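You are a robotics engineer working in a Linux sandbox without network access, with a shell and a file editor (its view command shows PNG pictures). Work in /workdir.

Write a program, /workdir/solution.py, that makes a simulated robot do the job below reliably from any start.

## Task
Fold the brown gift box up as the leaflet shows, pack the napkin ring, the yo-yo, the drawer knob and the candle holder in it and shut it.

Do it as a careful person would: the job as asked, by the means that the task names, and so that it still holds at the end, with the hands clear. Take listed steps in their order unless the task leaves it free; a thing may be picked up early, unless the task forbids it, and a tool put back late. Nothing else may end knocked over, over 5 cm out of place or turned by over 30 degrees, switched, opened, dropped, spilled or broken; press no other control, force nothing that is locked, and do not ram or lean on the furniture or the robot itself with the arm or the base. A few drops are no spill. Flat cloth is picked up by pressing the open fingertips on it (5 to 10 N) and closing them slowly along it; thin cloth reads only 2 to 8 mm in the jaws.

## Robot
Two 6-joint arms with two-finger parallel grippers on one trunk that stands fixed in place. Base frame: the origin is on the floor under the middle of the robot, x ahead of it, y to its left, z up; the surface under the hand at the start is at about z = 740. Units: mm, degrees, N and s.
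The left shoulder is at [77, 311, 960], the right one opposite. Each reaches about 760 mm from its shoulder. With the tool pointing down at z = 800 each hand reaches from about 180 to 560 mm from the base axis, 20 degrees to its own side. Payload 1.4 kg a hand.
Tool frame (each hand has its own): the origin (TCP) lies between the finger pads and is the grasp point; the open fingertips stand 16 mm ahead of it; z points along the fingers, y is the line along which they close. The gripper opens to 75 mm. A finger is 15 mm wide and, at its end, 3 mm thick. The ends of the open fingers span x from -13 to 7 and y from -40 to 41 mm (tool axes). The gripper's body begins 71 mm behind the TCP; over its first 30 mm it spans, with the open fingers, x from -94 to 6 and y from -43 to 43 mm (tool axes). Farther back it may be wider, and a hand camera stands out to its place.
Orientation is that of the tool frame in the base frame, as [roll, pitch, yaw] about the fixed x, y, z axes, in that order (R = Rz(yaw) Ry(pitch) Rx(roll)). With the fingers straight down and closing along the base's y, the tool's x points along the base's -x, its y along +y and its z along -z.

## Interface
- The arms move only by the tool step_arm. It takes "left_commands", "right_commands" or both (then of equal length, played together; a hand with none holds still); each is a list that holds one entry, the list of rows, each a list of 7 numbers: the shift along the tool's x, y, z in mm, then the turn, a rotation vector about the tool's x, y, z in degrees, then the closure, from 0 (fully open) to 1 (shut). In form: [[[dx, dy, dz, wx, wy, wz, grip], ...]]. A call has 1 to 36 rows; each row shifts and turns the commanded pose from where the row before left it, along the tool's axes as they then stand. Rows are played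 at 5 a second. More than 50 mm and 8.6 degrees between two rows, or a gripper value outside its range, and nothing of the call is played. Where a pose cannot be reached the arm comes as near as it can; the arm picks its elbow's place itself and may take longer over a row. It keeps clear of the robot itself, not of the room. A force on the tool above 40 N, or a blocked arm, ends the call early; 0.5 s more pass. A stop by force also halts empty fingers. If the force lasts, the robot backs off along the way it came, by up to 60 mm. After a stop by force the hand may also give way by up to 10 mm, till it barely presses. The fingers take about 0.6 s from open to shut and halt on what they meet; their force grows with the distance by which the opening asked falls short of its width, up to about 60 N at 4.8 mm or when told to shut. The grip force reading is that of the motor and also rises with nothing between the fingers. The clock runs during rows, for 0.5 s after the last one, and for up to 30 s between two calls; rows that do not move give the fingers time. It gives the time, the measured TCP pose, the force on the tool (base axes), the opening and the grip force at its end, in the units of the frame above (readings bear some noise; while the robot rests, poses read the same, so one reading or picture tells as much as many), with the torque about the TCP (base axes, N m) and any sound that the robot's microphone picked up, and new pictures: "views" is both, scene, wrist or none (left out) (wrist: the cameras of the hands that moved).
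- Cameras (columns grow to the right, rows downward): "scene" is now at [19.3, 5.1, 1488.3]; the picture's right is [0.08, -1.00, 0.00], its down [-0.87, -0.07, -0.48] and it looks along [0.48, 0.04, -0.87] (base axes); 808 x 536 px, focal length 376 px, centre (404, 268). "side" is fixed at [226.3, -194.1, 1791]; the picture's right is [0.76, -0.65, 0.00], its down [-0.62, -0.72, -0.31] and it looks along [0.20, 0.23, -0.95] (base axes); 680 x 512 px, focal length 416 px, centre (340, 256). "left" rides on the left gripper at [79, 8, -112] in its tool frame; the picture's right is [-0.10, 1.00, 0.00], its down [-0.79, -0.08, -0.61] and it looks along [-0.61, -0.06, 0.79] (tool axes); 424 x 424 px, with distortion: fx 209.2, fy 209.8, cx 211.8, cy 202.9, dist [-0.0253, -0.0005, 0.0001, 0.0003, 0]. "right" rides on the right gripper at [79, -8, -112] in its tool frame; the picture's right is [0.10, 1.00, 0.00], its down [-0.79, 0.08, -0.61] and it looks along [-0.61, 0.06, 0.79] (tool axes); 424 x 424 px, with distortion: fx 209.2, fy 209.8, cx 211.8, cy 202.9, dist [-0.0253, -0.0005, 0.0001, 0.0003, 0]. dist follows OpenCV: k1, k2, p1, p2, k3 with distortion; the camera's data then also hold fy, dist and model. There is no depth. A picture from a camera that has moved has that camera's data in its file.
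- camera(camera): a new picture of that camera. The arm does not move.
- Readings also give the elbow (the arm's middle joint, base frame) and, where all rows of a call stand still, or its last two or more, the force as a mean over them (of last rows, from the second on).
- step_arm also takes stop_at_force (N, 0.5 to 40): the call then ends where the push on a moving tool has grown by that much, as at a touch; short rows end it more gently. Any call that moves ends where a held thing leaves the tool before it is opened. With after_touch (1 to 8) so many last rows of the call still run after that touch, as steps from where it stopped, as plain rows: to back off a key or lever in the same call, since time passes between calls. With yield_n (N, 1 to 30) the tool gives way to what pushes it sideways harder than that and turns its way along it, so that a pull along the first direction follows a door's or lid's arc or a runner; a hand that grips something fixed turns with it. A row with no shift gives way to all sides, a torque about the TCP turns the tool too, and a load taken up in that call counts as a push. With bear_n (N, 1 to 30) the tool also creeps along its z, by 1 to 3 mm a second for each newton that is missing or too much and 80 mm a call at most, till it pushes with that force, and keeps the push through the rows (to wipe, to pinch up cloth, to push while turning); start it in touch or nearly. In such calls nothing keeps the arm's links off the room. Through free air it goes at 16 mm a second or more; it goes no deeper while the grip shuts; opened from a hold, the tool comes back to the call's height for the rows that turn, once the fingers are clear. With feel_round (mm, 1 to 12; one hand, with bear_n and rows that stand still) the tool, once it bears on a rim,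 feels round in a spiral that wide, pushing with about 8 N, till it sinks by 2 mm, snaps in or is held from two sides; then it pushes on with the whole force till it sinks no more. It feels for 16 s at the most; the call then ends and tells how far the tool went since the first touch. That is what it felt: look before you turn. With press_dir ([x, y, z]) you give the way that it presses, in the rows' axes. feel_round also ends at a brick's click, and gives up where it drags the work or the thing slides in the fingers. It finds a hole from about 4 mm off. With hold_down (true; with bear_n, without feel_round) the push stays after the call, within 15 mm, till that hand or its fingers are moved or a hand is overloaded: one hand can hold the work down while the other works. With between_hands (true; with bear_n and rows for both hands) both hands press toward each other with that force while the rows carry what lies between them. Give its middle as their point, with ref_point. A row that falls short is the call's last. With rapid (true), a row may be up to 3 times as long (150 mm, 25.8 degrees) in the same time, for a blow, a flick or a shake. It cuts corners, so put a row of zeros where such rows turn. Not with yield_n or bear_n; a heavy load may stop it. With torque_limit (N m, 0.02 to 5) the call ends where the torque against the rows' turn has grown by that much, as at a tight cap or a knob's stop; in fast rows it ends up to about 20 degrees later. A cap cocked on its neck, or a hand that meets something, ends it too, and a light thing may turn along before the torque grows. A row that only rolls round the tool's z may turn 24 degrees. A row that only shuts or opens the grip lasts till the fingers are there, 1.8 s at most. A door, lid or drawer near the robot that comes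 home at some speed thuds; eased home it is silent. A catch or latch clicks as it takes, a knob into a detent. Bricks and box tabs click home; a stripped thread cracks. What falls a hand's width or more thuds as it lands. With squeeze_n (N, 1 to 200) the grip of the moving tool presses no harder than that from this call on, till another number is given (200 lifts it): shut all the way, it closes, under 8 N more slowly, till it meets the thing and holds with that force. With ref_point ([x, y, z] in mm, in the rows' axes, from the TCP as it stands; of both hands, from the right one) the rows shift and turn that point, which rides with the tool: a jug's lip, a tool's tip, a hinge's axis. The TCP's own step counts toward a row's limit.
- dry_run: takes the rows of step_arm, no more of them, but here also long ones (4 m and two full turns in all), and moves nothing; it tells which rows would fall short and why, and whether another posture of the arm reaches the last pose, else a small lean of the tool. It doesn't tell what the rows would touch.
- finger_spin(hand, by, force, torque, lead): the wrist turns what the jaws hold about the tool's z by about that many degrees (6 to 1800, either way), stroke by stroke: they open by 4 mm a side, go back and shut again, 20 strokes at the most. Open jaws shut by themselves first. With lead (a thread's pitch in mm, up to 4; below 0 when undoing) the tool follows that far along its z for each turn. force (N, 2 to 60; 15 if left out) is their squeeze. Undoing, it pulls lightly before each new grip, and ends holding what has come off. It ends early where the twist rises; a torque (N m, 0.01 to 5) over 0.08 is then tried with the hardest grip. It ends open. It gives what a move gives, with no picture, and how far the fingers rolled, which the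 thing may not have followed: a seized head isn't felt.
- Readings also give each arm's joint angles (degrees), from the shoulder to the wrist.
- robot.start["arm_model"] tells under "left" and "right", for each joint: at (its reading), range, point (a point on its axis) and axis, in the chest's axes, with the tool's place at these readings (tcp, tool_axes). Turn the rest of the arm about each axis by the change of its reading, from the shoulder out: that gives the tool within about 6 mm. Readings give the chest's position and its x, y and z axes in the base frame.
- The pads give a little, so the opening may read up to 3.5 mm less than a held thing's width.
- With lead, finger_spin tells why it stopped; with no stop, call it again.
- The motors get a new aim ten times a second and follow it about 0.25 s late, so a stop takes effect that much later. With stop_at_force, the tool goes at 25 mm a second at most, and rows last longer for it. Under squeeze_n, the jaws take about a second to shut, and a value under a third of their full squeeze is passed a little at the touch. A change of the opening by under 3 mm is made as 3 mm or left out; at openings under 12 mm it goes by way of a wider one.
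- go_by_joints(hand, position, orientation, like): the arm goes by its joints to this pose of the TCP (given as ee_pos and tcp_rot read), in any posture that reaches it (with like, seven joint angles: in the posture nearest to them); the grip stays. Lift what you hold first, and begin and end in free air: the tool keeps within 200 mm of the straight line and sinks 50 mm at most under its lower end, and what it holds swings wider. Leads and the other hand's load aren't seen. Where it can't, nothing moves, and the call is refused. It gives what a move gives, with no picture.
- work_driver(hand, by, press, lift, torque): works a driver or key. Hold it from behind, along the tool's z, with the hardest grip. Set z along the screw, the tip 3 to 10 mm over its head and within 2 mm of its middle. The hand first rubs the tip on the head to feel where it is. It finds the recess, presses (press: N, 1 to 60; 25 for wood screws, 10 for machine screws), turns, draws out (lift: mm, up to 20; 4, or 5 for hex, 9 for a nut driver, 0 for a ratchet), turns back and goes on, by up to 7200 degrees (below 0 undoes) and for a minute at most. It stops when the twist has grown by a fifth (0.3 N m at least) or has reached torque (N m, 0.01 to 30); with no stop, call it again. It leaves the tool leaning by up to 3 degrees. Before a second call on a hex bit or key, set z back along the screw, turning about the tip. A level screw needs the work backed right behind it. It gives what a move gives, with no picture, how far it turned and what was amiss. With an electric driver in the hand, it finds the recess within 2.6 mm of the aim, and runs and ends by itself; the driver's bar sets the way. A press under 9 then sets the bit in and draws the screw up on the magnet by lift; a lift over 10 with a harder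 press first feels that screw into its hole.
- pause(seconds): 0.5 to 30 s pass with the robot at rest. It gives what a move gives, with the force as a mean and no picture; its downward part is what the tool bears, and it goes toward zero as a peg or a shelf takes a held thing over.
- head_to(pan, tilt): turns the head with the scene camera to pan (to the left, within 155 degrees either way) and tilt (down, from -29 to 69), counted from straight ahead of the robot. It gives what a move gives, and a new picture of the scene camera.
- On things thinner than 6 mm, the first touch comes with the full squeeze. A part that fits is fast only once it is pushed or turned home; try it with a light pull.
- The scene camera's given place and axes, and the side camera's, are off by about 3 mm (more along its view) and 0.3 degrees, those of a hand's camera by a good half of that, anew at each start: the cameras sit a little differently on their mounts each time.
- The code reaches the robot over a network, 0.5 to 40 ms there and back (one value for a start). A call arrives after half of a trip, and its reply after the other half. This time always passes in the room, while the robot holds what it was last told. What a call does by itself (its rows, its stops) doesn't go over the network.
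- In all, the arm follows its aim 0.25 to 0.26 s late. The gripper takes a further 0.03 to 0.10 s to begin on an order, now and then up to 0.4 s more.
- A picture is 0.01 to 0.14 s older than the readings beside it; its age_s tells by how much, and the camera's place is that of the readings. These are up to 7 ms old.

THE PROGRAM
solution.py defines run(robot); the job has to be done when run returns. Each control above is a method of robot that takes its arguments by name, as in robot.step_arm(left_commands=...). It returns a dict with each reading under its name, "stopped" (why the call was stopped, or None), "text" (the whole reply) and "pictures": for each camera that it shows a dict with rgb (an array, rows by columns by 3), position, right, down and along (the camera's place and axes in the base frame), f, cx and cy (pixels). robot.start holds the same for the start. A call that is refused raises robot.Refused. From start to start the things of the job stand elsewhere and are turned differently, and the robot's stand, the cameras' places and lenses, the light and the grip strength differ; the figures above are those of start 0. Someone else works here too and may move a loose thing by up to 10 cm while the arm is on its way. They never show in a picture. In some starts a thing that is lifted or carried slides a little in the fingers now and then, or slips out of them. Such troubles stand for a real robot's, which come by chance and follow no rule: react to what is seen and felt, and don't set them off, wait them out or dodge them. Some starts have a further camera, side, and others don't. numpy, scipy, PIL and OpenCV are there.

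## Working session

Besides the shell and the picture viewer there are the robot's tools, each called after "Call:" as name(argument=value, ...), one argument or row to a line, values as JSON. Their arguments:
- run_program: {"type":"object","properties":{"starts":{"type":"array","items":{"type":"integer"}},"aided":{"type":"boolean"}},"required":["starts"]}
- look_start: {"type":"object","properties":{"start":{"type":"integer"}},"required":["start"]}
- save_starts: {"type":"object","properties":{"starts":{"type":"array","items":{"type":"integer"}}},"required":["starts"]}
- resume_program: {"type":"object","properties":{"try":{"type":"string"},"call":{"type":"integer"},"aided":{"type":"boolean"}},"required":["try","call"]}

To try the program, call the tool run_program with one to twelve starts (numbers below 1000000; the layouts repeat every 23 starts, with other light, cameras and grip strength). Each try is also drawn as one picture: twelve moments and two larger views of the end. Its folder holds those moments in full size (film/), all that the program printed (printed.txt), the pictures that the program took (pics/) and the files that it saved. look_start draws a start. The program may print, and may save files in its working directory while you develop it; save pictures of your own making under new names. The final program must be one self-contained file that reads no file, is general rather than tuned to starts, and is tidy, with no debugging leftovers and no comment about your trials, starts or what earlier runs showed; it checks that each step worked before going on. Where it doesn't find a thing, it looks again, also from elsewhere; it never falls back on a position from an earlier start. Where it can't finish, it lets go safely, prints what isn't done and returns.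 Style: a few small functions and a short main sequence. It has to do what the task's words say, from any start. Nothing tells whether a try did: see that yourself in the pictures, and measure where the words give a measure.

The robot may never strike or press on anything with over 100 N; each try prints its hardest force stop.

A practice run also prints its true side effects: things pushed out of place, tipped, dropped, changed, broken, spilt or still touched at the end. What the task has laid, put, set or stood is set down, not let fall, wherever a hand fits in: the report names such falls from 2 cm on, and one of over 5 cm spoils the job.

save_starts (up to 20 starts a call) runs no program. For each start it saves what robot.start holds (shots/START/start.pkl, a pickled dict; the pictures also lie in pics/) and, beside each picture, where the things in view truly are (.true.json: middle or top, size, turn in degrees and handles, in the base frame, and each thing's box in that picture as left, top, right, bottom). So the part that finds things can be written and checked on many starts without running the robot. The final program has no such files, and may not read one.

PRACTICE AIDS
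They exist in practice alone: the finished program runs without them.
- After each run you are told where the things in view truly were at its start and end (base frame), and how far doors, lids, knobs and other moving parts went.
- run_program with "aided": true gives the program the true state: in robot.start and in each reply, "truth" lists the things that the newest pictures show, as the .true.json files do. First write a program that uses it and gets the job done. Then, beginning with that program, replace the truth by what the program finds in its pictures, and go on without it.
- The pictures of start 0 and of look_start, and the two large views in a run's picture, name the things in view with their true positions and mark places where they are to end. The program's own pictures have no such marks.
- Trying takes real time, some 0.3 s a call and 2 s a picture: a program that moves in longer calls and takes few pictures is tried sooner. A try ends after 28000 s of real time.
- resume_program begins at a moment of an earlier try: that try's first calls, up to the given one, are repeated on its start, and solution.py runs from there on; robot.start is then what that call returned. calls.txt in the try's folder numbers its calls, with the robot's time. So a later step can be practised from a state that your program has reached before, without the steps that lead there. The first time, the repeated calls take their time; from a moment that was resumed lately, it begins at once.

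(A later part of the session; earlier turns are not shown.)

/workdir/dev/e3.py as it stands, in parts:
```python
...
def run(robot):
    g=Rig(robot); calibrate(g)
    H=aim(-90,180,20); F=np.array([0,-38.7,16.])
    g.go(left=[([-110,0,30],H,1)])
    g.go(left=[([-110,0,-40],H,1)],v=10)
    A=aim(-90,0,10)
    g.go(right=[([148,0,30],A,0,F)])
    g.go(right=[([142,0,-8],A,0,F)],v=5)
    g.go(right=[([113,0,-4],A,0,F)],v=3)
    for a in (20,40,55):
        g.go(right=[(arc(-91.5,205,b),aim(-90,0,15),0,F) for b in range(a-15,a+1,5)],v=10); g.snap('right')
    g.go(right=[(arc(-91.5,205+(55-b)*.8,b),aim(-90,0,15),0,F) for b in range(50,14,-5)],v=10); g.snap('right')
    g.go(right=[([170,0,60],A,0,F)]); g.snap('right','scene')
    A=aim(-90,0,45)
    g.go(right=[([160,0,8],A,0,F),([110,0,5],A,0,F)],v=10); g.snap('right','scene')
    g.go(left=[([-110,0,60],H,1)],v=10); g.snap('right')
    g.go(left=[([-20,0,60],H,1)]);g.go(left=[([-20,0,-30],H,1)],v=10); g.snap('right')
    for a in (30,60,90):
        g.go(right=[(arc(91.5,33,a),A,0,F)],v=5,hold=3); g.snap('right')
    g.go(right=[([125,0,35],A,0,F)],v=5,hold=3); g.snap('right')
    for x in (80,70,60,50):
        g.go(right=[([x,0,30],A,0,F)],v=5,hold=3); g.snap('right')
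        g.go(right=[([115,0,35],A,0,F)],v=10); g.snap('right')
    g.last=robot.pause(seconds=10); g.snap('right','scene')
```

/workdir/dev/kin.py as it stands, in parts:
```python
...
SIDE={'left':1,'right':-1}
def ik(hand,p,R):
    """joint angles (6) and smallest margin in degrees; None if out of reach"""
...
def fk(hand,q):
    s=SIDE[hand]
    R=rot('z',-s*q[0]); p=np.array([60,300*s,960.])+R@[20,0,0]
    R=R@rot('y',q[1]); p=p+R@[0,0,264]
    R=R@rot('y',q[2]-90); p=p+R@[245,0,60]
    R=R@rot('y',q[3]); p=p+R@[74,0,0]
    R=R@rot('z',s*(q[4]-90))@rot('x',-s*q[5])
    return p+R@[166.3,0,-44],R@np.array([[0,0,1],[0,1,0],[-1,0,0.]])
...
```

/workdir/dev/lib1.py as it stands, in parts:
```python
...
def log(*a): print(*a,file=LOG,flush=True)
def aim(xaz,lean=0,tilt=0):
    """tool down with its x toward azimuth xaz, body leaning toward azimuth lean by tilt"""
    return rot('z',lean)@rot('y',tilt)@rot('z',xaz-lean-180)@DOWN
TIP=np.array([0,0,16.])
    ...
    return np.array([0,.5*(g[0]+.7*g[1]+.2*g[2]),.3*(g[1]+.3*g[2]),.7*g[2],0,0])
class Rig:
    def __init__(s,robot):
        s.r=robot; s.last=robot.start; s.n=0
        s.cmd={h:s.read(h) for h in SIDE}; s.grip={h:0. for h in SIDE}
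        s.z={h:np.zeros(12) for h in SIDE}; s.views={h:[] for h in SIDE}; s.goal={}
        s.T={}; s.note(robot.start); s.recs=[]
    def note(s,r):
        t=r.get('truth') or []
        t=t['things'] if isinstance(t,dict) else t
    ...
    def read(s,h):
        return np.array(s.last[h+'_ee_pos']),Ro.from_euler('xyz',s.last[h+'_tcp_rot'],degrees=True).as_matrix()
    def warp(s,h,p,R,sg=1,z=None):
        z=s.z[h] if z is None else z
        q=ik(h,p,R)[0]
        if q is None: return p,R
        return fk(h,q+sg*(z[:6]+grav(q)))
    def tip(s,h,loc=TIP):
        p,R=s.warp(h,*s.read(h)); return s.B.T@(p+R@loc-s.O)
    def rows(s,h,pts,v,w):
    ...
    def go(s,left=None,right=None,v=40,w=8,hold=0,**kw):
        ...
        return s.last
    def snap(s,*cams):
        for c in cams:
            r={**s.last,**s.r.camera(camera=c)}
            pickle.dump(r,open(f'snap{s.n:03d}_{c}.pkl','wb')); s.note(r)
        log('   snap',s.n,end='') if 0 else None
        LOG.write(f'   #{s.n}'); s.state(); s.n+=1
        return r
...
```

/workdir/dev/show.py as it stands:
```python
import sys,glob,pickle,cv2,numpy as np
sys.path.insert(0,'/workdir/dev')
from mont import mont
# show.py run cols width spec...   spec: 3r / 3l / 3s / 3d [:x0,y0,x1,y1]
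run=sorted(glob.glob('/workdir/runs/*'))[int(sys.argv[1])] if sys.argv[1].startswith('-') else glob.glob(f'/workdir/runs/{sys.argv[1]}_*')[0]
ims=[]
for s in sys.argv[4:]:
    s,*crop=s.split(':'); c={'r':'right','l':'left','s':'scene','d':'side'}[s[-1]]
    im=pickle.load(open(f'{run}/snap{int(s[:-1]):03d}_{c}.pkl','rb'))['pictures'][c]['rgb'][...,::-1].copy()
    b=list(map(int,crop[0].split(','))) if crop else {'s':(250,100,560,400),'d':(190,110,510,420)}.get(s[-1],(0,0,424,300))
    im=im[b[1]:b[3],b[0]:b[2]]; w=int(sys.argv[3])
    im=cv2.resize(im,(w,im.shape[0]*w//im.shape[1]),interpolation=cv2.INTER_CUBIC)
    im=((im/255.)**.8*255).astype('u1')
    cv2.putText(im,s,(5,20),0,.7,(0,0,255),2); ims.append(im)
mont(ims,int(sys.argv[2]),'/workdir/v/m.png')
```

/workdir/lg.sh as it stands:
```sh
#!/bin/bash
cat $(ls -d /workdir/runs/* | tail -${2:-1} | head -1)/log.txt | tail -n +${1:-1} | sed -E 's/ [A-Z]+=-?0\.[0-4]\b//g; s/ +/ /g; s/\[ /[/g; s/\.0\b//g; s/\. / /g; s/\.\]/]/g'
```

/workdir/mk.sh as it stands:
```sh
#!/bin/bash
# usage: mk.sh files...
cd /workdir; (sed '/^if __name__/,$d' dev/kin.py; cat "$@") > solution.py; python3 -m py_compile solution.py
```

Call:
run_program(
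  starts=[2],
  aided=true,
)

```text
start 2: the program ran to its end; ended at 73 s after 58 calls; force stops 0; side effects: gift box is still touched; picture: runs/012_start2/film.png
truly, at the start (base frame, mm): brown gift box middle [397.0, -61.0, 741.0], turned -101.0 degrees; napkin ring middle [423.0, 174.0, 754.0], turned -96.0 degrees; brown gift box inside top [399.0, -61.0, 743.0], turned -101.0 degrees; yo-yo middle [515.0, 100.0, 754.0], turned -94.0 degrees; drawer knob middle [543.0, -315.0, 753.0], turned -135.0 degrees; candle holder middle [448.0, -270.0, 753.0], turned 28.0 degrees; brown gift box left front ear middle [334.0, 67.0, 741.0], turned to -0.0 degrees (shut 90.0, open 0.0)
truly, at the end (base frame, mm): brown gift box middle [394.0, -59.0, 741.0], turned -103.0 degrees; napkin ring middle [423.0, 174.0, 754.0], turned -96.0 degrees; brown gift box inside top [396.0, -59.0, 743.0], turned -103.0 degrees; yo-yo middle [515.0, 100.0, 754.0], turned -94.0 degrees; drawer knob middle [543.0, -315.0, 753.0], turned -135.0 degrees; candle holder middle [448.0, -270.0, 753.0], turned 28.0 degrees; brown gift box right side middle [368.0, -169.0, 748.0], turned to 16.2 degrees (shut 90.0, open 0.0); brown gift box back wall middle [476.0, -78.0, 741.0], turned to 0.0 degrees (shut 90.0, open 0.0); brown gift box left side middle [420.0, 51.0, 748.0], turned to 15.5 degrees (shut 90.0, open 0.0); brown gift box front wall middle [312.0, -40.0, 742.0], turned to 1.0 degrees (shut 90.0, open 0.0); brown gift box right back ear middle [450.0, -188.0, 748.0], turned to 0.0 degrees (shut 90.0, open 0.0); brown gift box right front ear middle [284.0, -149.0, 748.0], turned to -0.0 degrees (shut 90.0, open 0.0); brown gift box left back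 ear middle [501.0, 32.0, 748.0], turned to 0.2 degrees (shut 90.0, open 0.0); brown gift box wall top middle [287.0, -34.0, 742.0], turned to -0.0 degrees (shut 90.0, open 0.0); brown gift box left front ear middle [335.0, 71.0, 748.0], turned to 0.4 degrees (shut 90.0, open 0.0); brown gift box inner wall middle [262.0, -28.0, 743.0], turned to -0.0 degrees (shut 90.0, open 0.0)
truly, parts that move: brown gift box left front ear turns from 90 (shut) to 0 (open) degrees: -0 at the start, -0 to 0.4 on the way, 0.4 at the end; brown gift box left side turns from 90 (shut) to 0 (open) degrees: 0 at the start, 0 to 48.3 on the way, 15.5 at the end; brown gift box right side turns from 90 (shut) to 0 (open) degrees: 0 at the start, 0 to 38.8 on the way, 16.2 at the end; brown gift box right front ear turns from 90 (shut) to 0 (open) degrees: -0 at the start, -0 to -0 on the way, -0 at the end; brown gift box left back ear turns from 90 (shut) to 0 (open) degrees: 0 at the start, 0 to 0.2 on the way, 0.2 at the end; brown gift box right back ear turns from 90 (shut) to 0 (open) degrees: 0 at the start, 0 to 0 on the way, 0 at the end; brown gift box front wall turns from 90 (shut) to 0 (open) degrees: -0 at the start, -0 to 1.3 on the way, 1 at the end; brown gift box wall top turns from 90 (shut) to 0 (open) degrees: -0 at the start, -0 to -0 on the way, -0 at the end
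```

```bash
cd /workdir; ./lg.sh 14
```

```text
14.8 r at [133.9 1.9 -1.6] err [20.9 1.9 2.4] F [5 -2.5 0.9] w 75
17.1 r at [126.6 1.6 56.5] err [25.4 1.6 -15.1] F [4.1 1.1 -2.3] w 75
 #1 BOX ([398, -58, 764], -101, 14) BW=3.6 LLW=1.8 LS=13.7 RS=3.3
19.2 r at [100.4 0.2 121.7] err [34.8 0.2 -11.5] F [6 1 1.3] w 75
 #2 BOX ([399, -48, 789], -101, 31) BW=8.3 LLW=4.4 LS=30.7 RS=6.1
21.1 r at [61.4 -1.5 176.3] err [35.3 -1.5 6.9] F [7.2 -3.9 1.8] w 75
 #3 BOX ([401, -30, 811], -102, 49) BW=14.6 LLW=10.3 LS=48.3 RS=10.4
25.3 r at [156.2 1.9 65.7] err [18.8 1.9 2.9] F [3.2 0.5 0.9] w 75
 #4 BOX ([395, -57, 768], -102, 17) BW=3.4 FW=1.3 LLW=3.2 LS=16.5 RS=2.5
26.2 r at [167.7 -4.1 54.3] err [-2.3 -4.1 -5.7] F [-0.9 2.5 -0.2] w 75
 #5 BOX ([395, -61, 753], -102, 7) BW=1.1 FW=1.3 LLW=2.3 LS=7.5 RS=1.3
28.8 r at [114.8 5.6 10.2] err [4.8 5.6 5.2] F [1.3 -0.7 1.9] w 75
 #6 BOX ([395, -61, 754], -102, 8) BW=1.2 FW=1.3 LS=7.7 RS=1.3
31.3 l at [-113.4 -4.7 45.1] err [-3.4 -4.7 -14.9] F [-0.3 -0.3 -1.5] w 0
 #7 BOX ([395, -59, 754], -102, 8) BW=1 FW=1.2 LS=15.4 RS=1.3
32.5 l at [-17.3 1.4 67.8] err [2.7 1.4 7.8] F [-1.9 -3.6 -1.1] w 0
34.9 l at [-15.2 2.2 4.5] err [4.8 2.2 34.5] F [-2.4 -2.6 9.7] w 0
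 #8 BOX ([395, -59, 749], -102, 4) BW=0.5 FW=1.1 LS=15.4 RS=11.2
36.8 r at [123.3 1.7 6 ] err [3.2 1.7 -12 ] F [-0.9 2.6 -3.6] w 75
 #9 BOX ([394, -60, 747], -102, 3) FW=1.1 LS=15.4 RS=10.4
38.7 r at [120 1.3 13.9] err [12 1.3 -16.2] F [2 3 -4.3] w 75
 #10 BOX ([394, -60, 748], -103, 4) FW=1.1 LS=15.4 RS=16.7
40.6 r at [111.3 0.5 17.6] err [19.8 0.5 -16.9] F [2.8 3.3 -3.7] w 75
 #11 BOX ([393, -58, 743], -103, 1) FW=1.1 LS=15.4 RS=38.8
43.2 r at [127 2 27.4] err [2 2 -7.6] F [-1.2 1.5 -2 ] w 75
 #12 BOX ([394, -59, 741], -103, 0) FW=1 LS=15.4 RS=16.3
46.1 r at [84.2 -3.9 33 ] err [4.2 -3.9 3 ] F [0.9 -1.5 1.1] w 75
 #13 BOX ([394, -59, 741], -103, 0) FW=1 LS=15.4 RS=16.2
47.4 r at [114.5 2.2 29.2] err [-0.5 2.2 -5.8] F [-1 0.4 -1.2] w 75
 #14 BOX ([394, -59, 741], -103, 0) FW=1 LS=15.4 RS=16.2
50.6 r at [74.5 -4.3 32.8] err [4.5 -4.3 2.8] F [0.9 -2.8 1.6] w 75
 #15 BOX ([394, -59, 741], -103, 0) FW=1 LS=15.4 RS=16.2
52.1 r at [114.9 3.2 28.2] err [-0.1 3.2 -6.8] F [-0.4 1.7 -2.3] w 75
 #16 BOX ([394, -59, 741], -103, 0) FW=1 LS=15.4 RS=16.2
55.4 r at [64.5 -3.7 32.7] err [4.5 -3.7 2.7] F [1.8 -1.9 1.6] w 75
 #17 BOX ([394, -59, 741], -103, 0) FW=1 LS=15.4 RS=16.2
57.1 r at [114.6 3.4 27.7] err [-0.4 3.4 -7.3] F [-1.4 2.2 -2 ] w 75
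 #18 BOX ([394, -59, 741], -103, 0) FW=1 LS=15.4 RS=16.2
60.9 r at [54.3 -4.7 32.8] err [4.3 -4.7 2.8] F [1.3 -2.7 0.5] w 75
 #19 BOX ([394, -59, 741], -103, 0) FW=1 LS=15.4 RS=16.2
62.8 r at [113.7 3.2 28.2] err [-1.3 3.2 -6.8] F [-0.7 2.2 -1.5] w 75
 #20 BOX ([394, -59, 741], -103, 0) FW=1 LS=15.4 RS=16.2
 #21 BOX ([394, -59, 741], -103, 0) FW=1 LS=15.5 RS=16.2
```

```bash
cd /workdir; python3 - <<'E'
s=open('dev/lib1.py').read()
s=s.replace("class Rig:","""class Counter:
    def __init__(s,robot,n=0): s.robot=robot; s.k=n
    def __getattr__(s,a):
        f=getattr(s.robot,a)
        def call(**kw):
            r=f(**kw); s.k+=1; return r
        return call
class Rig:
    def mark(s,name):
        log('MARK',name,'call',s.r.k)
        pickle.dump({k:v for k,v in s.__dict__.items() if k not in('r','last','views','recs')}|{'k':s.r.k,'last':{k:v for k,v in s.last.items() if k!='pictures'}},open(f'mark_{name}.pkl','wb'))
    def load(s,run,name):
        import glob
        d=pickle.load(open(glob.glob(f'/workdir/runs/{run}_*/mark_{name}.pkl')[0],'rb')); s.r.k=d.pop('k'); s.__dict__.update(d); s.n=0""")
s=s.replace("s.r=robot;","s.r=Counter(robot);")
s=s.replace("        s.cmd={h:s.read(h) for h in SIDE};","        s.cmd={h:s.read(h) for h in SIDE} if 'left_ee_pos' in s.last else {};")
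open('dev/lib1.py','w').write(s)
s=open('dev/e3.py').read()
a=s.index("    g.go(left=[([-20,0,60]")
s=s[:a]+"""    g.mark('under')
    H=aim(-90,180,25)
    g.go(left=[([15,0,60],H,1)]);g.go(left=[([15,0,-40],H,1)],v=10); g.snap('right')
    g.mark('held')
    A=aim(-90,0,20)
    g.go(right=[([122,0,8],aim(-90,0,35),0,F),([112,0,25],A,0,F),([100,0,35],A,0,F)],v=5,hold=2); g.snap('right')
    g.go(right=[([85,0,35],A,1)],v=5,hold=2); g.snap('right')
    A=aim(-90,0,10)
    for x,z in ((70,25),(55,20),(45,10),(40,0),(45,-25)):
        g.go(right=[([95,0,32],A),([max(x,65),0,25],A),([x,0,z],A)],v=8,hold=2); g.snap('right')
        g.go(right=[([80,0,35],A),([125,0,30],A)],v=10); g.snap('right')
    g.last=g.r.pause(seconds=10); g.snap('right','scene')
"""
open('dev/e3.py','w').write(s)
E
./mk.sh dev/vis0.py dev/lib1.py dev/e3.py
```

```text
(no output)
```

Call:
run_program(
  starts=[2],
  aided=true,
)

```text
start 2: the program ran to its end; ended at 80 s after 58 calls; force stops 0; side effects: gift box is still touched; gift box right side is still touched; picture: runs/013_start2/film.png
truly, at the start (base frame, mm): brown gift box middle [397.0, -61.0, 741.0], turned -101.0 degrees; napkin ring middle [423.0, 174.0, 754.0], turned -96.0 degrees; brown gift box inside top [399.0, -61.0, 743.0], turned -101.0 degrees; yo-yo middle [515.0, 100.0, 754.0], turned -94.0 degrees; drawer knob middle [543.0, -315.0, 753.0], turned -135.0 degrees; candle holder middle [448.0, -270.0, 753.0], turned 28.0 degrees; brown gift box left front ear middle [334.0, 67.0, 741.0], turned to -0.0 degrees (shut 90.0, open 0.0)
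truly, at the end (base frame, mm): brown gift box middle [397.0, -82.0, 741.0], turned -102.0 degrees; napkin ring middle [423.0, 174.0, 754.0], turned -96.0 degrees; brown gift box inside top [398.0, -83.0, 743.0], turned -102.0 degrees; yo-yo middle [515.0, 100.0, 754.0], turned -94.0 degrees; drawer knob middle [543.0, -315.0, 753.0], turned -135.0 degrees; candle holder middle [448.0, -270.0, 753.0], turned 28.0 degrees; brown gift box right side middle [376.0, -178.0, 763.0], turned to 74.6 degrees (shut 90.0, open 0.0); brown gift box back wall middle [479.0, -100.0, 742.0], turned to 0.4 degrees (shut 90.0, open 0.0); brown gift box right front ear middle [291.0, -159.0, 763.0], turned to -0.0 degrees (shut 90.0, open 0.0); brown gift box right back ear middle [458.0, -195.0, 763.0], turned to 0.0 degrees (shut 90.0, open 0.0); brown gift box front wall middle [314.0, -65.0, 742.0], turned to 0.6 degrees (shut 90.0, open 0.0); brown gift box wall top middle [289.0, -59.0, 742.0], turned to -0.0 degrees (shut 90.0, open 0.0); brown gift box left side middle [421.0, 29.0, 748.0], turned to 15.8 degrees (shut 90.0, open 0.0); brown gift box left back ear middle [502.0, 11.0, 748.0], turned to 0.3 degrees (shut 90.0, open 0.0); brown gift box inner wall middle [264.0, -54.0, 742.0], turned to -0.0 degrees (shut 90.0, open 0.0); brown gift box lid middle [556.0, -117.0, 742.0], turned to -0.3 degrees (shut 90.0, open 0.0)
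truly, parts that move: brown gift box left front ear turns from 90 (shut) to 0 (open) degrees: -0 at the start, -0 to 0.2 on the way, 0.2 at the end; brown gift box left side turns from 90 (shut) to 0 (open) degrees: 0 at the start, 0 to 48.4 on the way, 15.8 at the end; brown gift box right side turns from 90 (shut) to 0 (open) degrees: 0 at the start, 0 to 89.6 on the way, 74.6 at the end; brown gift box right front ear turns from 90 (shut) to 0 (open) degrees: -0 at the start, -0 to -0 on the way, -0 at the end; brown gift box right back ear turns from 90 (shut) to 0 (open) degrees: 0 at the start, 0 to 0 on the way, 0 at the end; brown gift box left back ear turns from 90 (shut) to 0 (open) degrees: 0 at the start, 0 to 0.3 on the way, 0.3 at the end; brown gift box front wall turns from 90 (shut) to 0 (open) degrees: -0 at the start, -0 to 1.5 on the way, 0.6 at the end; brown gift box wall top turns from 90 (shut) to 0 (open) degrees: -0 at the start, -0 to -0 on the way, -0 at the end
```

```bash
cd /workdir; ./lg.sh 26
```

```text
 #6 BOX ([396, -61, 755], -102, 8) BW=1.6 FW=1.5 LLW=2.1 LS=8.3 RS=1.3
31.5 l at [-111.6 -5.7 43.9] err [-1.6 -5.7 -16.1] F [-0.4 0 -1.2] w 0
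 #7 BOX ([395, -59, 753], -102, 7) BW=1.5 FW=1.2 LS=15.5 RS=1.3
MARK under call 28
32.8 l at [11.7 3.7 64.3] err [-3.3 3.7 4.3] F [-2 -4.6 0.6] w 0
35.5 l at [22.5 5.1 6.2] err [7.5 5.1 46.2] F [-5.2 -4.3 13.6] w 0
 #8 BOX ([393, -64, 741], -102, 0) FW=0.7 LS=15.6 RS=29.9
MARK held call 31
38.7 r at [119.4 -2 17.9] err [19.4 -2 -17.1] F [3.2 1.4 -4.1] w 75
 #9 BOX ([393, -65, 741], -102, 0) FW=0.6 LS=15.7 RS=43.3
40.8 r at [97 -2.3 30 ] err [12 -2.3 -5 ] F [1.8 1.3 2.4] w 2
 #10 BOX ([394, -65, 741], -102, 0) FW=0.6 LS=15.7 RS=74
43.1 r at [91.2 -4.1 30.6] err [21.2 -4.1 5.6] F [5.6 -4.1 4.7] w 2
 #11 BOX ([394, -65, 741], -102, 0) FW=0.6 LS=15.7 RS=83.2
45 r at [106 0.9 29.9] err [-19 0.9 -0.1] F [-4.5 3.3 0.4] w 2
 #12 BOX ([395, -71, 741], -102, 0) FW=0.6 LS=15.7 RS=75.7
48 r at [90.3 -3.9 30.2] err [35.3 -3.9 10.2] F [9.4 -3.2 9.5] w 2
 #13 BOX ([395, -73, 741], -102, 0) FW=0.6 LS=15.7 RS=86.1
50.3 r at [104.1 0.7 29.7] err [-20.9 0.7 -0.3] F [-4 2.9 1.1] w 2
 #14 BOX ([396, -77, 741], -102, 0) FW=0.6 LS=15.7 RS=75.1
53.6 r at [87.8 -4.2 29.9] err [42.8 -4.2 19.9] F [10.5 -4.1 17.4] w 2
 #15 BOX ([396, -78, 741], -102, 0) FW=0.6 LS=15.7 RS=88
56.2 r at [102.6 -0.2 29.6] err [-22.4 -0.2 -0.4] F [-6 1.8 -0.5] w 2
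 #16 BOX ([397, -80, 741], -101, 0) FW=0.6 LS=15.7 RS=74.8
59.7 r at [86.5 -5.3 29.5] err [46.5 -5.3 29.5] F [12.2 -3.7 21.8] w 2
 #17 BOX ([397, -80, 741], -102, 0) FW=0.6 LS=15.7 RS=89.6
62.4 r at [101.6 -1.2 30 ] err [-23.4 -1.2 -0 ] F [-4.7 1.9 0.2] w 2
 #18 BOX ([397, -81, 741], -102, 0) FW=0.6 LS=15.7 RS=75.1
66.4 r at [88.1 -5.9 25.1] err [43.1 -5.9 50.1] F [13.7 -4.7 35.2] w 2
 #19 BOX ([397, -81, 741], -102, 0) FW=0.6 LS=15.8 RS=88.3
69.3 r at [101.2 -2.4 29.6] err [-23.8 -2.4 -0.4] F [-5.3 0.7 1.3] w 2
 #20 BOX ([397, -81, 741], -102, 0) FW=0.6 LS=15.8 RS=74.9
 #21 BOX ([397, -82, 741], -102, 0) FW=0.6 LS=15.8 RS=74.6
```

```bash
cd /workdir; cat > dev/e4.py <<'E'
def run(robot):
    g=Rig(robot); g.load('013','held'); F=np.array([0,-38.7,16.])
    A=aim(-90,0,20)
    g.go(right=[([122,0,8],aim(-90,0,35),0,F),([112,0,25],A,0,F),([95,0,40],A,0,F)],v=5,hold=2); g.snap('right')
    g.go(right=[([150,0,30],A,0,F),([155,0,30],A,1)],v=10,hold=2); g.snap('right')
    A=aim(-90,0,35)
    g.go(right=[([145,0,5],A),([122,0,8],A),([100,0,30],A),([80,0,35],aim(-90,0,20))],v=8,hold=2); g.snap('right')
    g.go(right=[([140,0,20],A)],v=10); g.snap('right')
    A=aim(-90,0,20)
    for x,z in ((65,25),(50,20),(40,5),(45,-25)):
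        g.go(right=[([115,0,15],A),([85,0,32],A),([max(x,60),0,25],A),([x,0,z],A)],v=8,hold=2); g.snap('right')
        g.go(right=[([80,0,35],A),([135,0,20],A)],v=10); g.snap('right')
    g.last=g.r.pause(seconds=10); g.snap('right','scene')
E
./mk.sh dev/vis0.py dev/lib1.py dev/e4.py
```

```text
(no output)
```

Call:
resume_program(
  try="013_start2",
  call=31,
  aided=true,
)

```text
start 2: the program ran to its end; ended at 85 s after 27 calls; force stops 0; side effects: gift box is still touched; picture: runs/014_start2/film.png
truly, at the start (base frame, mm): brown gift box middle [397.0, -61.0, 741.0], turned -101.0 degrees; napkin ring middle [423.0, 174.0, 754.0], turned -96.0 degrees; brown gift box inside top [399.0, -61.0, 743.0], turned -101.0 degrees; yo-yo middle [515.0, 100.0, 754.0], turned -94.0 degrees; drawer knob middle [543.0, -315.0, 753.0], turned -135.0 degrees; candle holder middle [448.0, -270.0, 753.0], turned 28.0 degrees; brown gift box left front ear middle [334.0, 67.0, 741.0], turned to -0.0 degrees (shut 90.0, open 0.0)
truly, at the end (base frame, mm): brown gift box middle [403.0, -56.0, 741.0], turned -108.0 degrees; napkin ring middle [423.0, 174.0, 754.0], turned -96.0 degrees; brown gift box inside top [404.0, -57.0, 743.0], turned -108.0 degrees; yo-yo middle [515.0, 100.0, 754.0], turned -94.0 degrees; drawer knob middle [543.0, -315.0, 753.0], turned -135.0 degrees; candle holder middle [448.0, -270.0, 753.0], turned 28.0 degrees; brown gift box right side middle [368.0, -164.0, 748.0], turned to 16.2 degrees (shut 90.0, open 0.0); brown gift box back wall middle [483.0, -83.0, 742.0], turned to 0.4 degrees (shut 90.0, open 0.0); brown gift box right front ear middle [285.0, -137.0, 748.0], turned to 0.2 degrees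 (shut 90.0, open 0.0); brown gift box right back ear middle [447.0, -190.0, 748.0], turned to 0.3 degrees (shut 90.0, open 0.0); brown gift box front wall middle [323.0, -30.0, 742.0], turned to 0.8 degrees (shut 90.0, open 0.0); brown gift box wall top middle [298.0, -22.0, 742.0], turned to -0.0 degrees (shut 90.0, open 0.0); brown gift box left side middle [438.0, 51.0, 748.0], turned to 15.8 degrees (shut 90.0, open 0.0); brown gift box left back ear middle [517.0, 25.0, 748.0], turned to 0.2 degrees (shut 90.0, open 0.0); brown gift box inner wall middle [274.0, -14.0, 743.0], turned to -0.0 degrees (shut 90.0, open 0.0); brown gift box lid middle [558.0, -107.0, 742.0], turned to -0.5 degrees (shut 90.0, open 0.0)
truly, parts that move: brown gift box left front ear turns from 90 (shut) to 0 (open) degrees: -0 at the start, -0 to 0.2 on the way, 0.2 at the end; brown gift box left side turns from 90 (shut) to 0 (open) degrees: 0 at the start, 0 to 48.4 on the way, 15.8 at the end; brown gift box right side turns from 90 (shut) to 0 (open) degrees: 0 at the start, 0 to 55.8 on the way, 16.2 at the end; brown gift box right front ear turns from 90 (shut) to 0 (open) degrees: -0 at the start, -0 to 0.2 on the way, 0.2 at the end; brown gift box right back ear turns from 90 (shut) to 0 (open) degrees: 0 at the start, 0 to 0.3 on the way, 0.3 at the end; brown gift box left back ear turns from 90 (shut) to 0 (open) degrees: 0 at the start, 0 to 0.3 on the way, 0.2 at the end; brown gift box front wall turns from 90 (shut) to 0 (open) degrees: -0 at the start, -0 to 1.5 on the way, 0.8 at the end; brown gift box wall top turns from 90 (shut) to 0 (open) degrees: -0 at the start, -0 to -0 on the way, -0 at the end
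```

```bash
cd /workdir; ./lg.sh
```

```text
38.9 r at [115.4 -2.6 22.9] err [20.4 -2.6 -17.1] F [2.4 1.1 -3.7] w 75
 #0 BOX ([393, -65, 741], -102, 0) FW=0.7 LS=15.7 RS=51.3
42 r at [155 -0 26.3] err [0 -0 -3.7] F [-0.6 1.1 -0.8] w 0
 #1 BOX ([393, -65, 741], -102, 0) FW=0.7 LS=15.7 RS=22.9
45.9 r at [114.3 2.8 28.2] err [34.3 2.8 -6.8] F [9.6 2.1 4.8] w 0
 #2 BOX ([394, -65, 741], -102, 0) FW=0.6 LS=15.7 RS=55.8
47.9 r at [140.8 4.4 23.7] err [0.8 4.4 3.7] F [-1.4 0 1.4] w 0
 #3 BOX ([394, -65, 741], -102, 0) FW=0.6 LS=15.7 RS=25.9
51.4 r at [71.7 -4.6 25 ] err [6.7 -4.6 -0 ] F [0.7 -2.8 1.3] w 0
 #4 BOX ([394, -64, 741], -103, 0) FW=0.6 LS=15.7 RS=22.7
53.5 r at [132.5 -2.8 14.9] err [-2.5 -2.8 -5.1] F [-1.6 2.1 -1.9] w 0
 #5 BOX ([394, -64, 741], -103, 0) FW=0.6 LS=15.7 RS=17
57.2 r at [55.2 -4.4 24 ] err [5.2 -4.4 4 ] F [1.7 -2.3 1.4] w 0
 #6 BOX ([394, -65, 741], -103, 0) FW=0.6 LS=15.7 RS=19.3
59.8 r at [135.8 -2.9 14.5] err [0.8 -2.9 -5.5] F [-1.1 2.6 -1.5] w 0
 #7 BOX ([394, -65, 741], -103, 0) FW=0.6 LS=15.7 RS=19.2
63.9 r at [117.7 -10.6 -1.3] err [77.7 -10.6 -6.3] F [18.7 -1.5 8.4] w 0
 #8 BOX ([402, -54, 741], -108, 0) FW=0.8 LS=15.8 LID=-0.5
66.7 r at [137.1 -4.3 13.8] err [2.1 -4.3 -6.2] F [-2.1 2 -1 ] w 0
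 #9 BOX ([403, -54, 741], -108, 0) FW=0.8 LS=15.8 LID=-0.5 RS=17.5
71.5 r at [57.8 -5 0 ] err [12.8 -5 25 ] F [10.5 -3 20 ] w 0
 #10 BOX ([403, -55, 741], -108, 0) FW=0.8 LS=15.8 LID=-0.5 RS=16.2
74.6 r at [137.6 -3.9 13.2] err [2.6 -3.9 -6.8] F [0.4 2.1 -0.7] w 0
 #11 BOX ([403, -55, 741], -108, 0) FW=0.8 LS=15.8 LID=-0.5 RS=16.2
 #12 BOX ([403, -56, 741], -108, 0) FW=0.8 LS=15.8 LID=-0.5 RS=16.2
```

```bash
cd /workdir; python3 - <<'E'
s=open('dev/lib1.py').read()
s=s.replace("    def snap(s,*cams):","""    def track(s,left=None,right=None,cap=50,gain=.9,v=12,quiet=False,cam=None):
        paths={h:p for h,p in (('left',left),('right',right)) if p}
        for i in range(max(map(len,paths.values()))):
            rr={}; des={}
            for h,pts in paths.items():
                pt=pts[min(i,len(pts)-1)]
                R1=s.B@pt[1]; loc=pt[3] if len(pt)>3 else TIP
                p1=s.O+s.B@np.array(pt[0],float)-R1@loc
                s.goal[h]=(np.array(pt[0],float),loc)
                if len(pt)>2 and pt[2] is not None: s.grip[h]=pt[2]
                q,m=ik(h,*s.warp(h,p1,R1,-1))
                if m<2: raise RuntimeError(f'UNREACHABLE {h} {pt[0]} {q}')
                qc=ik(h,*s.cmd[h])[0]; off=qc-ik(h,*s.read(h))[0]
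                if i: off=gain*off+(1-gain)*(qc-s.des[h])
                d=np.linalg.norm(fk(h,q+off)[0]-fk(h,q)[0])
                if d>cap: off*=cap/d
                des[h]=q; p1,R1=fk(h,q+off); p,R=s.cmd[h]
                rv=Ro.from_matrix(R.T@R1).as_rotvec(degrees=True)
                n=max(1,int(np.ceil(max(np.linalg.norm(p1-p)/v,np.linalg.norm(rv)/6))))
                dR=Ro.from_rotvec(rv/n,degrees=True).as_matrix(); rows=[]
                for k in range(n):
                    rows.append([*map(float,R.T@(p1-p)/n),*map(float,rv/n),float(s.grip[h])]); R=R@dR
                rr[h]=rows; s.cmd[h]=(p1,R1)
            s.des=des; n=max(map(len,rr.values()))
            s.last=s.r.step_arm(**{h+'_commands':[x+[[0,0,0,0,0,0,s.grip[h]]]*(n-len(x))] for h,x in rr.items()})
            extra=[l for l in s.last['text'].split('\\n') if not l.startswith(('left','right','chest','head','clock','stops so far'))]
            if extra: log('   TEXT',extra)
            if s.last['stopped']:
                log('STOP')
                for h in rr: s.cmd[h]=s.read(h)
                return
            if not quiet or i==max(map(len,paths.values()))-1:
                for h in rr:
                    t=s.tip(h,s.goal[h][1])
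                    log(f"{s.last['clock']:.1f}",h[0],'at',t.round(0),'err',(t-s.goal[h][0]).round(0),'F',s.B.T@s.last[h+'_wrist_force'],'w',s.last[h+'_gripper_width'])
            if cam: s.snap(cam)
    def snap(s,*cams):""")
s+='''
def cs(a): return np.array([np.cos(np.radians(a)),np.sin(np.radians(a))])
def under(a,tilt,L=45,d=11):
    """(out, up) of the shut tip from the hinge, folding a flap of length L to angle a"""
    face=90-tilt+13
    if a<face: return L*cs(a)+1.5*cs(a-90)-d*cs(face)+2.5*cs(face-90)
    return (L-d)*cs(a)+4*cs(a-90)
'''
open('dev/lib1.py','w').write(s)
E
cat > dev/e4.py <<'E'
def run(robot):
    g=Rig(robot); g.load('013','held'); F=np.array([0,-38.7,16.])
    A=aim(-90,0,20)
    g.go(right=[([122,0,8],aim(-90,0,35),0,F),([112,0,25],A,0,F),([95,0,40],A,0,F)],v=5,hold=2); g.snap('right')
    g.go(right=[([150,0,30],A,0,F),([155,0,30],A,1)],v=10,hold=2); g.snap('right')
    A=aim(-90,0,40)
    P=lambda a:([91.5+under(a,40)[0],0,1.5+under(a,40)[1]],A)
    g.go(right=[([145,0,3],A)]); g.mark('gap')
    g.track(right=[P(a) for a in range(20,91,10)],cam='right')
    for top in (110,130,150):
        g.track(right=[P(a) for a in range(top-20,top+1,10)]+[P(top)],quiet=True); g.snap('right')
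        g.go(right=[P(a) for a in range(top-20,top-70,-20)],v=10); g.snap('right')
        g.track(right=[P(a) for a in range(top-50,top-10,10)],quiet=True)
    g.go(right=[P(80)],v=10); g.snap('right')
    g.last=g.r.pause(seconds=20); g.snap('right','scene')
E
./mk.sh dev/vis0.py dev/lib1.py dev/e4.py
```

```text
(no output)
```

Call:
resume_program(
  try="013_start2",
  call=31,
  aided=true,
)

```text
start 2: the program ran to its end; ended at 96 s after 59 calls; force stops 0; side effects: gift box is still touched; picture: runs/015_start2/film.png
truly, at the start (base frame, mm): brown gift box middle [397.0, -61.0, 741.0], turned -101.0 degrees; napkin ring middle [423.0, 174.0, 754.0], turned -96.0 degrees; brown gift box inside top [399.0, -61.0, 743.0], turned -101.0 degrees; yo-yo middle [515.0, 100.0, 754.0], turned -94.0 degrees; drawer knob middle [543.0, -315.0, 753.0], turned -135.0 degrees; candle holder middle [448.0, -270.0, 753.0], turned 28.0 degrees; brown gift box left front ear middle [334.0, 67.0, 741.0], turned to -0.0 degrees (shut 90.0, open 0.0)
truly, at the end (base frame, mm): brown gift box middle [402.0, -60.0, 741.0], turned -108.0 degrees; napkin ring middle [423.0, 174.0, 754.0], turned -96.0 degrees; brown gift box inside top [404.0, -60.0, 743.0], turned -108.0 degrees; yo-yo middle [515.0, 100.0, 754.0], turned -94.0 degrees; drawer knob middle [543.0, -315.0, 753.0], turned -135.0 degrees; candle holder middle [448.0, -270.0, 753.0], turned 28.0 degrees; brown gift box right side middle [370.0, -161.0, 759.0], turned to 49.8 degrees (shut 90.0, open 0.0); brown gift box back wall middle [483.0, -85.0, 742.0], turned to 0.3 degrees (shut 90.0, open 0.0); brown gift box right front ear middle [287.0, -134.0, 759.0],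 turned to -0.0 degrees (shut 90.0, open 0.0); brown gift box right back ear middle [450.0, -186.0, 759.0], turned to 0.0 degrees (shut 90.0, open 0.0); brown gift box front wall middle [322.0, -34.0, 742.0], turned to 0.2 degrees (shut 90.0, open 0.0); brown gift box wall top middle [297.0, -26.0, 742.0], turned to -0.0 degrees (shut 90.0, open 0.0); brown gift box left side middle [437.0, 48.0, 748.0], turned to 15.8 degrees (shut 90.0, open 0.0); brown gift box left back ear middle [517.0, 22.0, 748.0], turned to 0.2 degrees (shut 90.0, open 0.0); brown gift box inner wall middle [273.0, -18.0, 742.0], turned to -0.0 degrees (shut 90.0, open 0.0); brown gift box lid middle [558.0, -110.0, 742.0], turned to -0.3 degrees (shut 90.0, open 0.0)
truly, parts that move: brown gift box left front ear turns from 90 (shut) to 0 (open) degrees: -0 at the start, -0 to -0 on the way, -0 at the end; brown gift box right side turns from 90 (shut) to 0 (open) degrees: 29.9 at the start, 22.9 to 106.8 on the way, 49.8 at the end; brown gift box back wall turns from 90 (shut) to 0 (open) degrees: 0.2 at the start, 0.2 to 0.5 on the way, 0.3 at the end; brown gift box right back ear turns from 90 (shut) to 0 (open) degrees: 0 at the start, 0 to 0 on the way, 0 at the end; brown gift box right front ear turns from 90 (shut) to 0 (open) degrees: -0 at the start, -0 to -0 on the way, -0 at the end; brown gift box front wall turns from 90 (shut) to 0 (open) degrees: 0.7 at the start, 0.2 to 0.7 on the way, 0.2 at the end; brown gift box wall top turns from 90 (shut) to 0 (open) degrees: -0 at the start, -0 to -0 on the way, -0 at the end; brown gift box left side turns from 90 (shut) to 0 (open) degrees: 15.6 at the start, 15.6 to 15.8 on the way, 15.8 at the end
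```

```bash
cd /workdir; ./lg.sh 5
```

```text
43.1 r at [150 -0.4 3.8] err [5 -0.4 0.8] F [-0.3 -0.2 0.6] w 0
MARK gap call 36
44 r at [133 6 7] err [2 6 3] F [0.6 0.9 1 ] w 0
 #2 BOX ([393, -65, 741], -102, 0) FW=0.6 LS=15.7 RS=22.9
44.8 r at [128 4 8] err [-0 4 -4] F [3.1 2.4 -0.1] w 0
 #3 BOX ([394, -65, 741], -102, 0) FW=0.6 LS=15.7 RS=23.4
45.5 r at [126 -3 10] err [1 -3 -9] F [1.2 1.2 -2.5] w 0
 #4 BOX ([394, -66, 741], -102, 0) FW=0.6 LS=15.7 RS=28.9
46.4 r at [120 -5 19] err [1 -5 -5] F [0.9 2.2 -2.8] w 0
 #5 BOX ([394, -66, 741], -102, 0) FW=0.6 LS=15.7 RS=41.1
47.4 r at [116 -5 25] err [3 -5 -4] F [0.8 0.3 -5.6] w 0
 #6 BOX ([394, -66, 741], -102, 0) FW=0.6 LS=15.7 RS=49.9
48.1 r at [112 -5 28] err [5 -5 -4] F [0.9 0.5 -4.8] w 0
 #7 BOX ([394, -66, 741], -102, 0) FW=0.6 LS=15.7 RS=55.7
48.8 r at [106 -5 32] err [5 -5 -3] F [2.6 0.4 -5.5] w 0
 #8 BOX ([394, -66, 741], -102, 0) FW=0.6 LS=15.7 RS=64.6
49.5 r at [99 -5 35] err [4 -5 -0] F [3.4 0.1 -4.2] w 0
 #9 BOX ([394, -66, 741], -102, 0) FW=0.6 LS=15.7 RS=76.7
52.4 r at [77 8 44] err [-7 8 9] F [3.2 -1.6 -0.5] w 0
 #10 BOX ([394, -66, 741], -102, 0) FW=0.6 LS=15.7 RS=106.8
54.5 r at [114.2 8.4 37 ] err [-4.6 8.4 12.9] F [1.8 -0.5 3.9] w 0
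 #11 BOX ([394, -66, 741], -102, 0) FW=0.6 LS=15.7 RS=59.2
58.1 r at [115 0 19] err [20 0 -16] F [18.8 3.7 8.8] w 0
62 r at [74 0 28] err [1 0 -2] F [-1 -0.1 1.1] w 0
 #12 BOX ([402, -55, 741], -108, 0) LS=15.7 RS=54.4
63.7 r at [104.8 0.4 26.6] err [-2.1 0.4 -5.4] F [-1.6 2 -2.2] w 0
 #13 BOX ([402, -56, 741], -108, 0) LS=15.7 RS=50.2
66.8 r at [82 -1 40] err [-1 -1 5] F [1.3 -1.5 0.2] w 0
69.8 r at [61 4 22] err [-3 4 0] F [1.5 -1.9 1.2] w 0
 #14 BOX ([402, -57, 741], -108, 0) LS=15.8 RS=49.8
71.5 r at [94.5 2.8 28.5] err [-1 2.8 -7 ] F [-1.3 1.8 -2.3] w 0
 #15 BOX ([402, -57, 741], -108, 0) LS=15.8 RS=49.8
74.4 r at [71 -0 37] err [-2 -0 7] F [1.3 -1.8 1.8] w 0
75.7 r at [99 3.1 29.6] err [-2.3 3.1 -4.7] F [-0.3 2.1 -1.5] w 0
 #16 BOX ([402, -58, 741], -108, 0) LS=15.8 RS=49.8
 #17 BOX ([402, -60, 741], -108, 0) LS=15.8 RS=49.8
```

```bash
cd /workdir
python3 - <<'E'
import pickle,glob,numpy as np
np.set_printoptions(precision=2,suppress=True,linewidth=200)
R=[]
for f in sorted(glob.glob('runs/*/recs.pkl')):
    R+=[r for r in pickle.load(open(f,'rb')) if np.linalg.norm(r[4])<4.2]
for h in ('left','right'):
    D=np.array([r[2]-r[1] for r in R if r[0]==h]);E=np.array([r[3]-r[2] for r in R if r[0]==h])
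    for j in range(6):
        print(h,j,*[(int(m.sum()),np.percentile(E[m,j],[15,50,85]) if m.any() else 0) for m in (D[:,j]>3,D[:,j]<-3)])
E
```

```text
left 0 (11, array([-0.12,  0.36,  0.49])) (5, array([0.23, 0.39, 0.43]))
left 1 (16, array([-1.4 , -1.31, -1.01])) (6, array([1.42, 1.71, 2.15]))
left 2 (8, array([-1.27, -1.04, -0.7 ])) (14, array([1.36, 1.7 , 1.86]))
left 3 (7, array([-1.47, -1.37, -0.81])) (15, array([-0.28,  0.82,  2.16]))
left 4 (2, array([-0.57, -0.54, -0.5 ])) (15, array([0.89, 1.32, 1.51]))
left 5 (17, array([-2.54, -1.03,  0.07])) (3, array([0.63, 0.66, 1.42]))
right 0 (33, array([-11.9 ,  -0.48,  -0.27])) (52, array([-0.27,  0.35,  0.5 ]))
right 1 (40, array([-1.34, -1.14, -0.89])) (43, array([-0.56,  1.06,  1.57]))
right 2 (42, array([-1.18, -0.64, -0.23])) (16, array([-0.72,  1.07,  1.27]))
right 3 (49, array([-1.33, -0.63,  7.32])) (55, array([0.61, 1.13, 2.19]))
right 4 (17, array([-1.07, -0.85, -0.53])) (26, array([0.76, 1.12, 3.05]))
right 5 (34, array([-2.58, -1.07, -0.64])) (50, array([0.37, 0.83, 1.79]))
```

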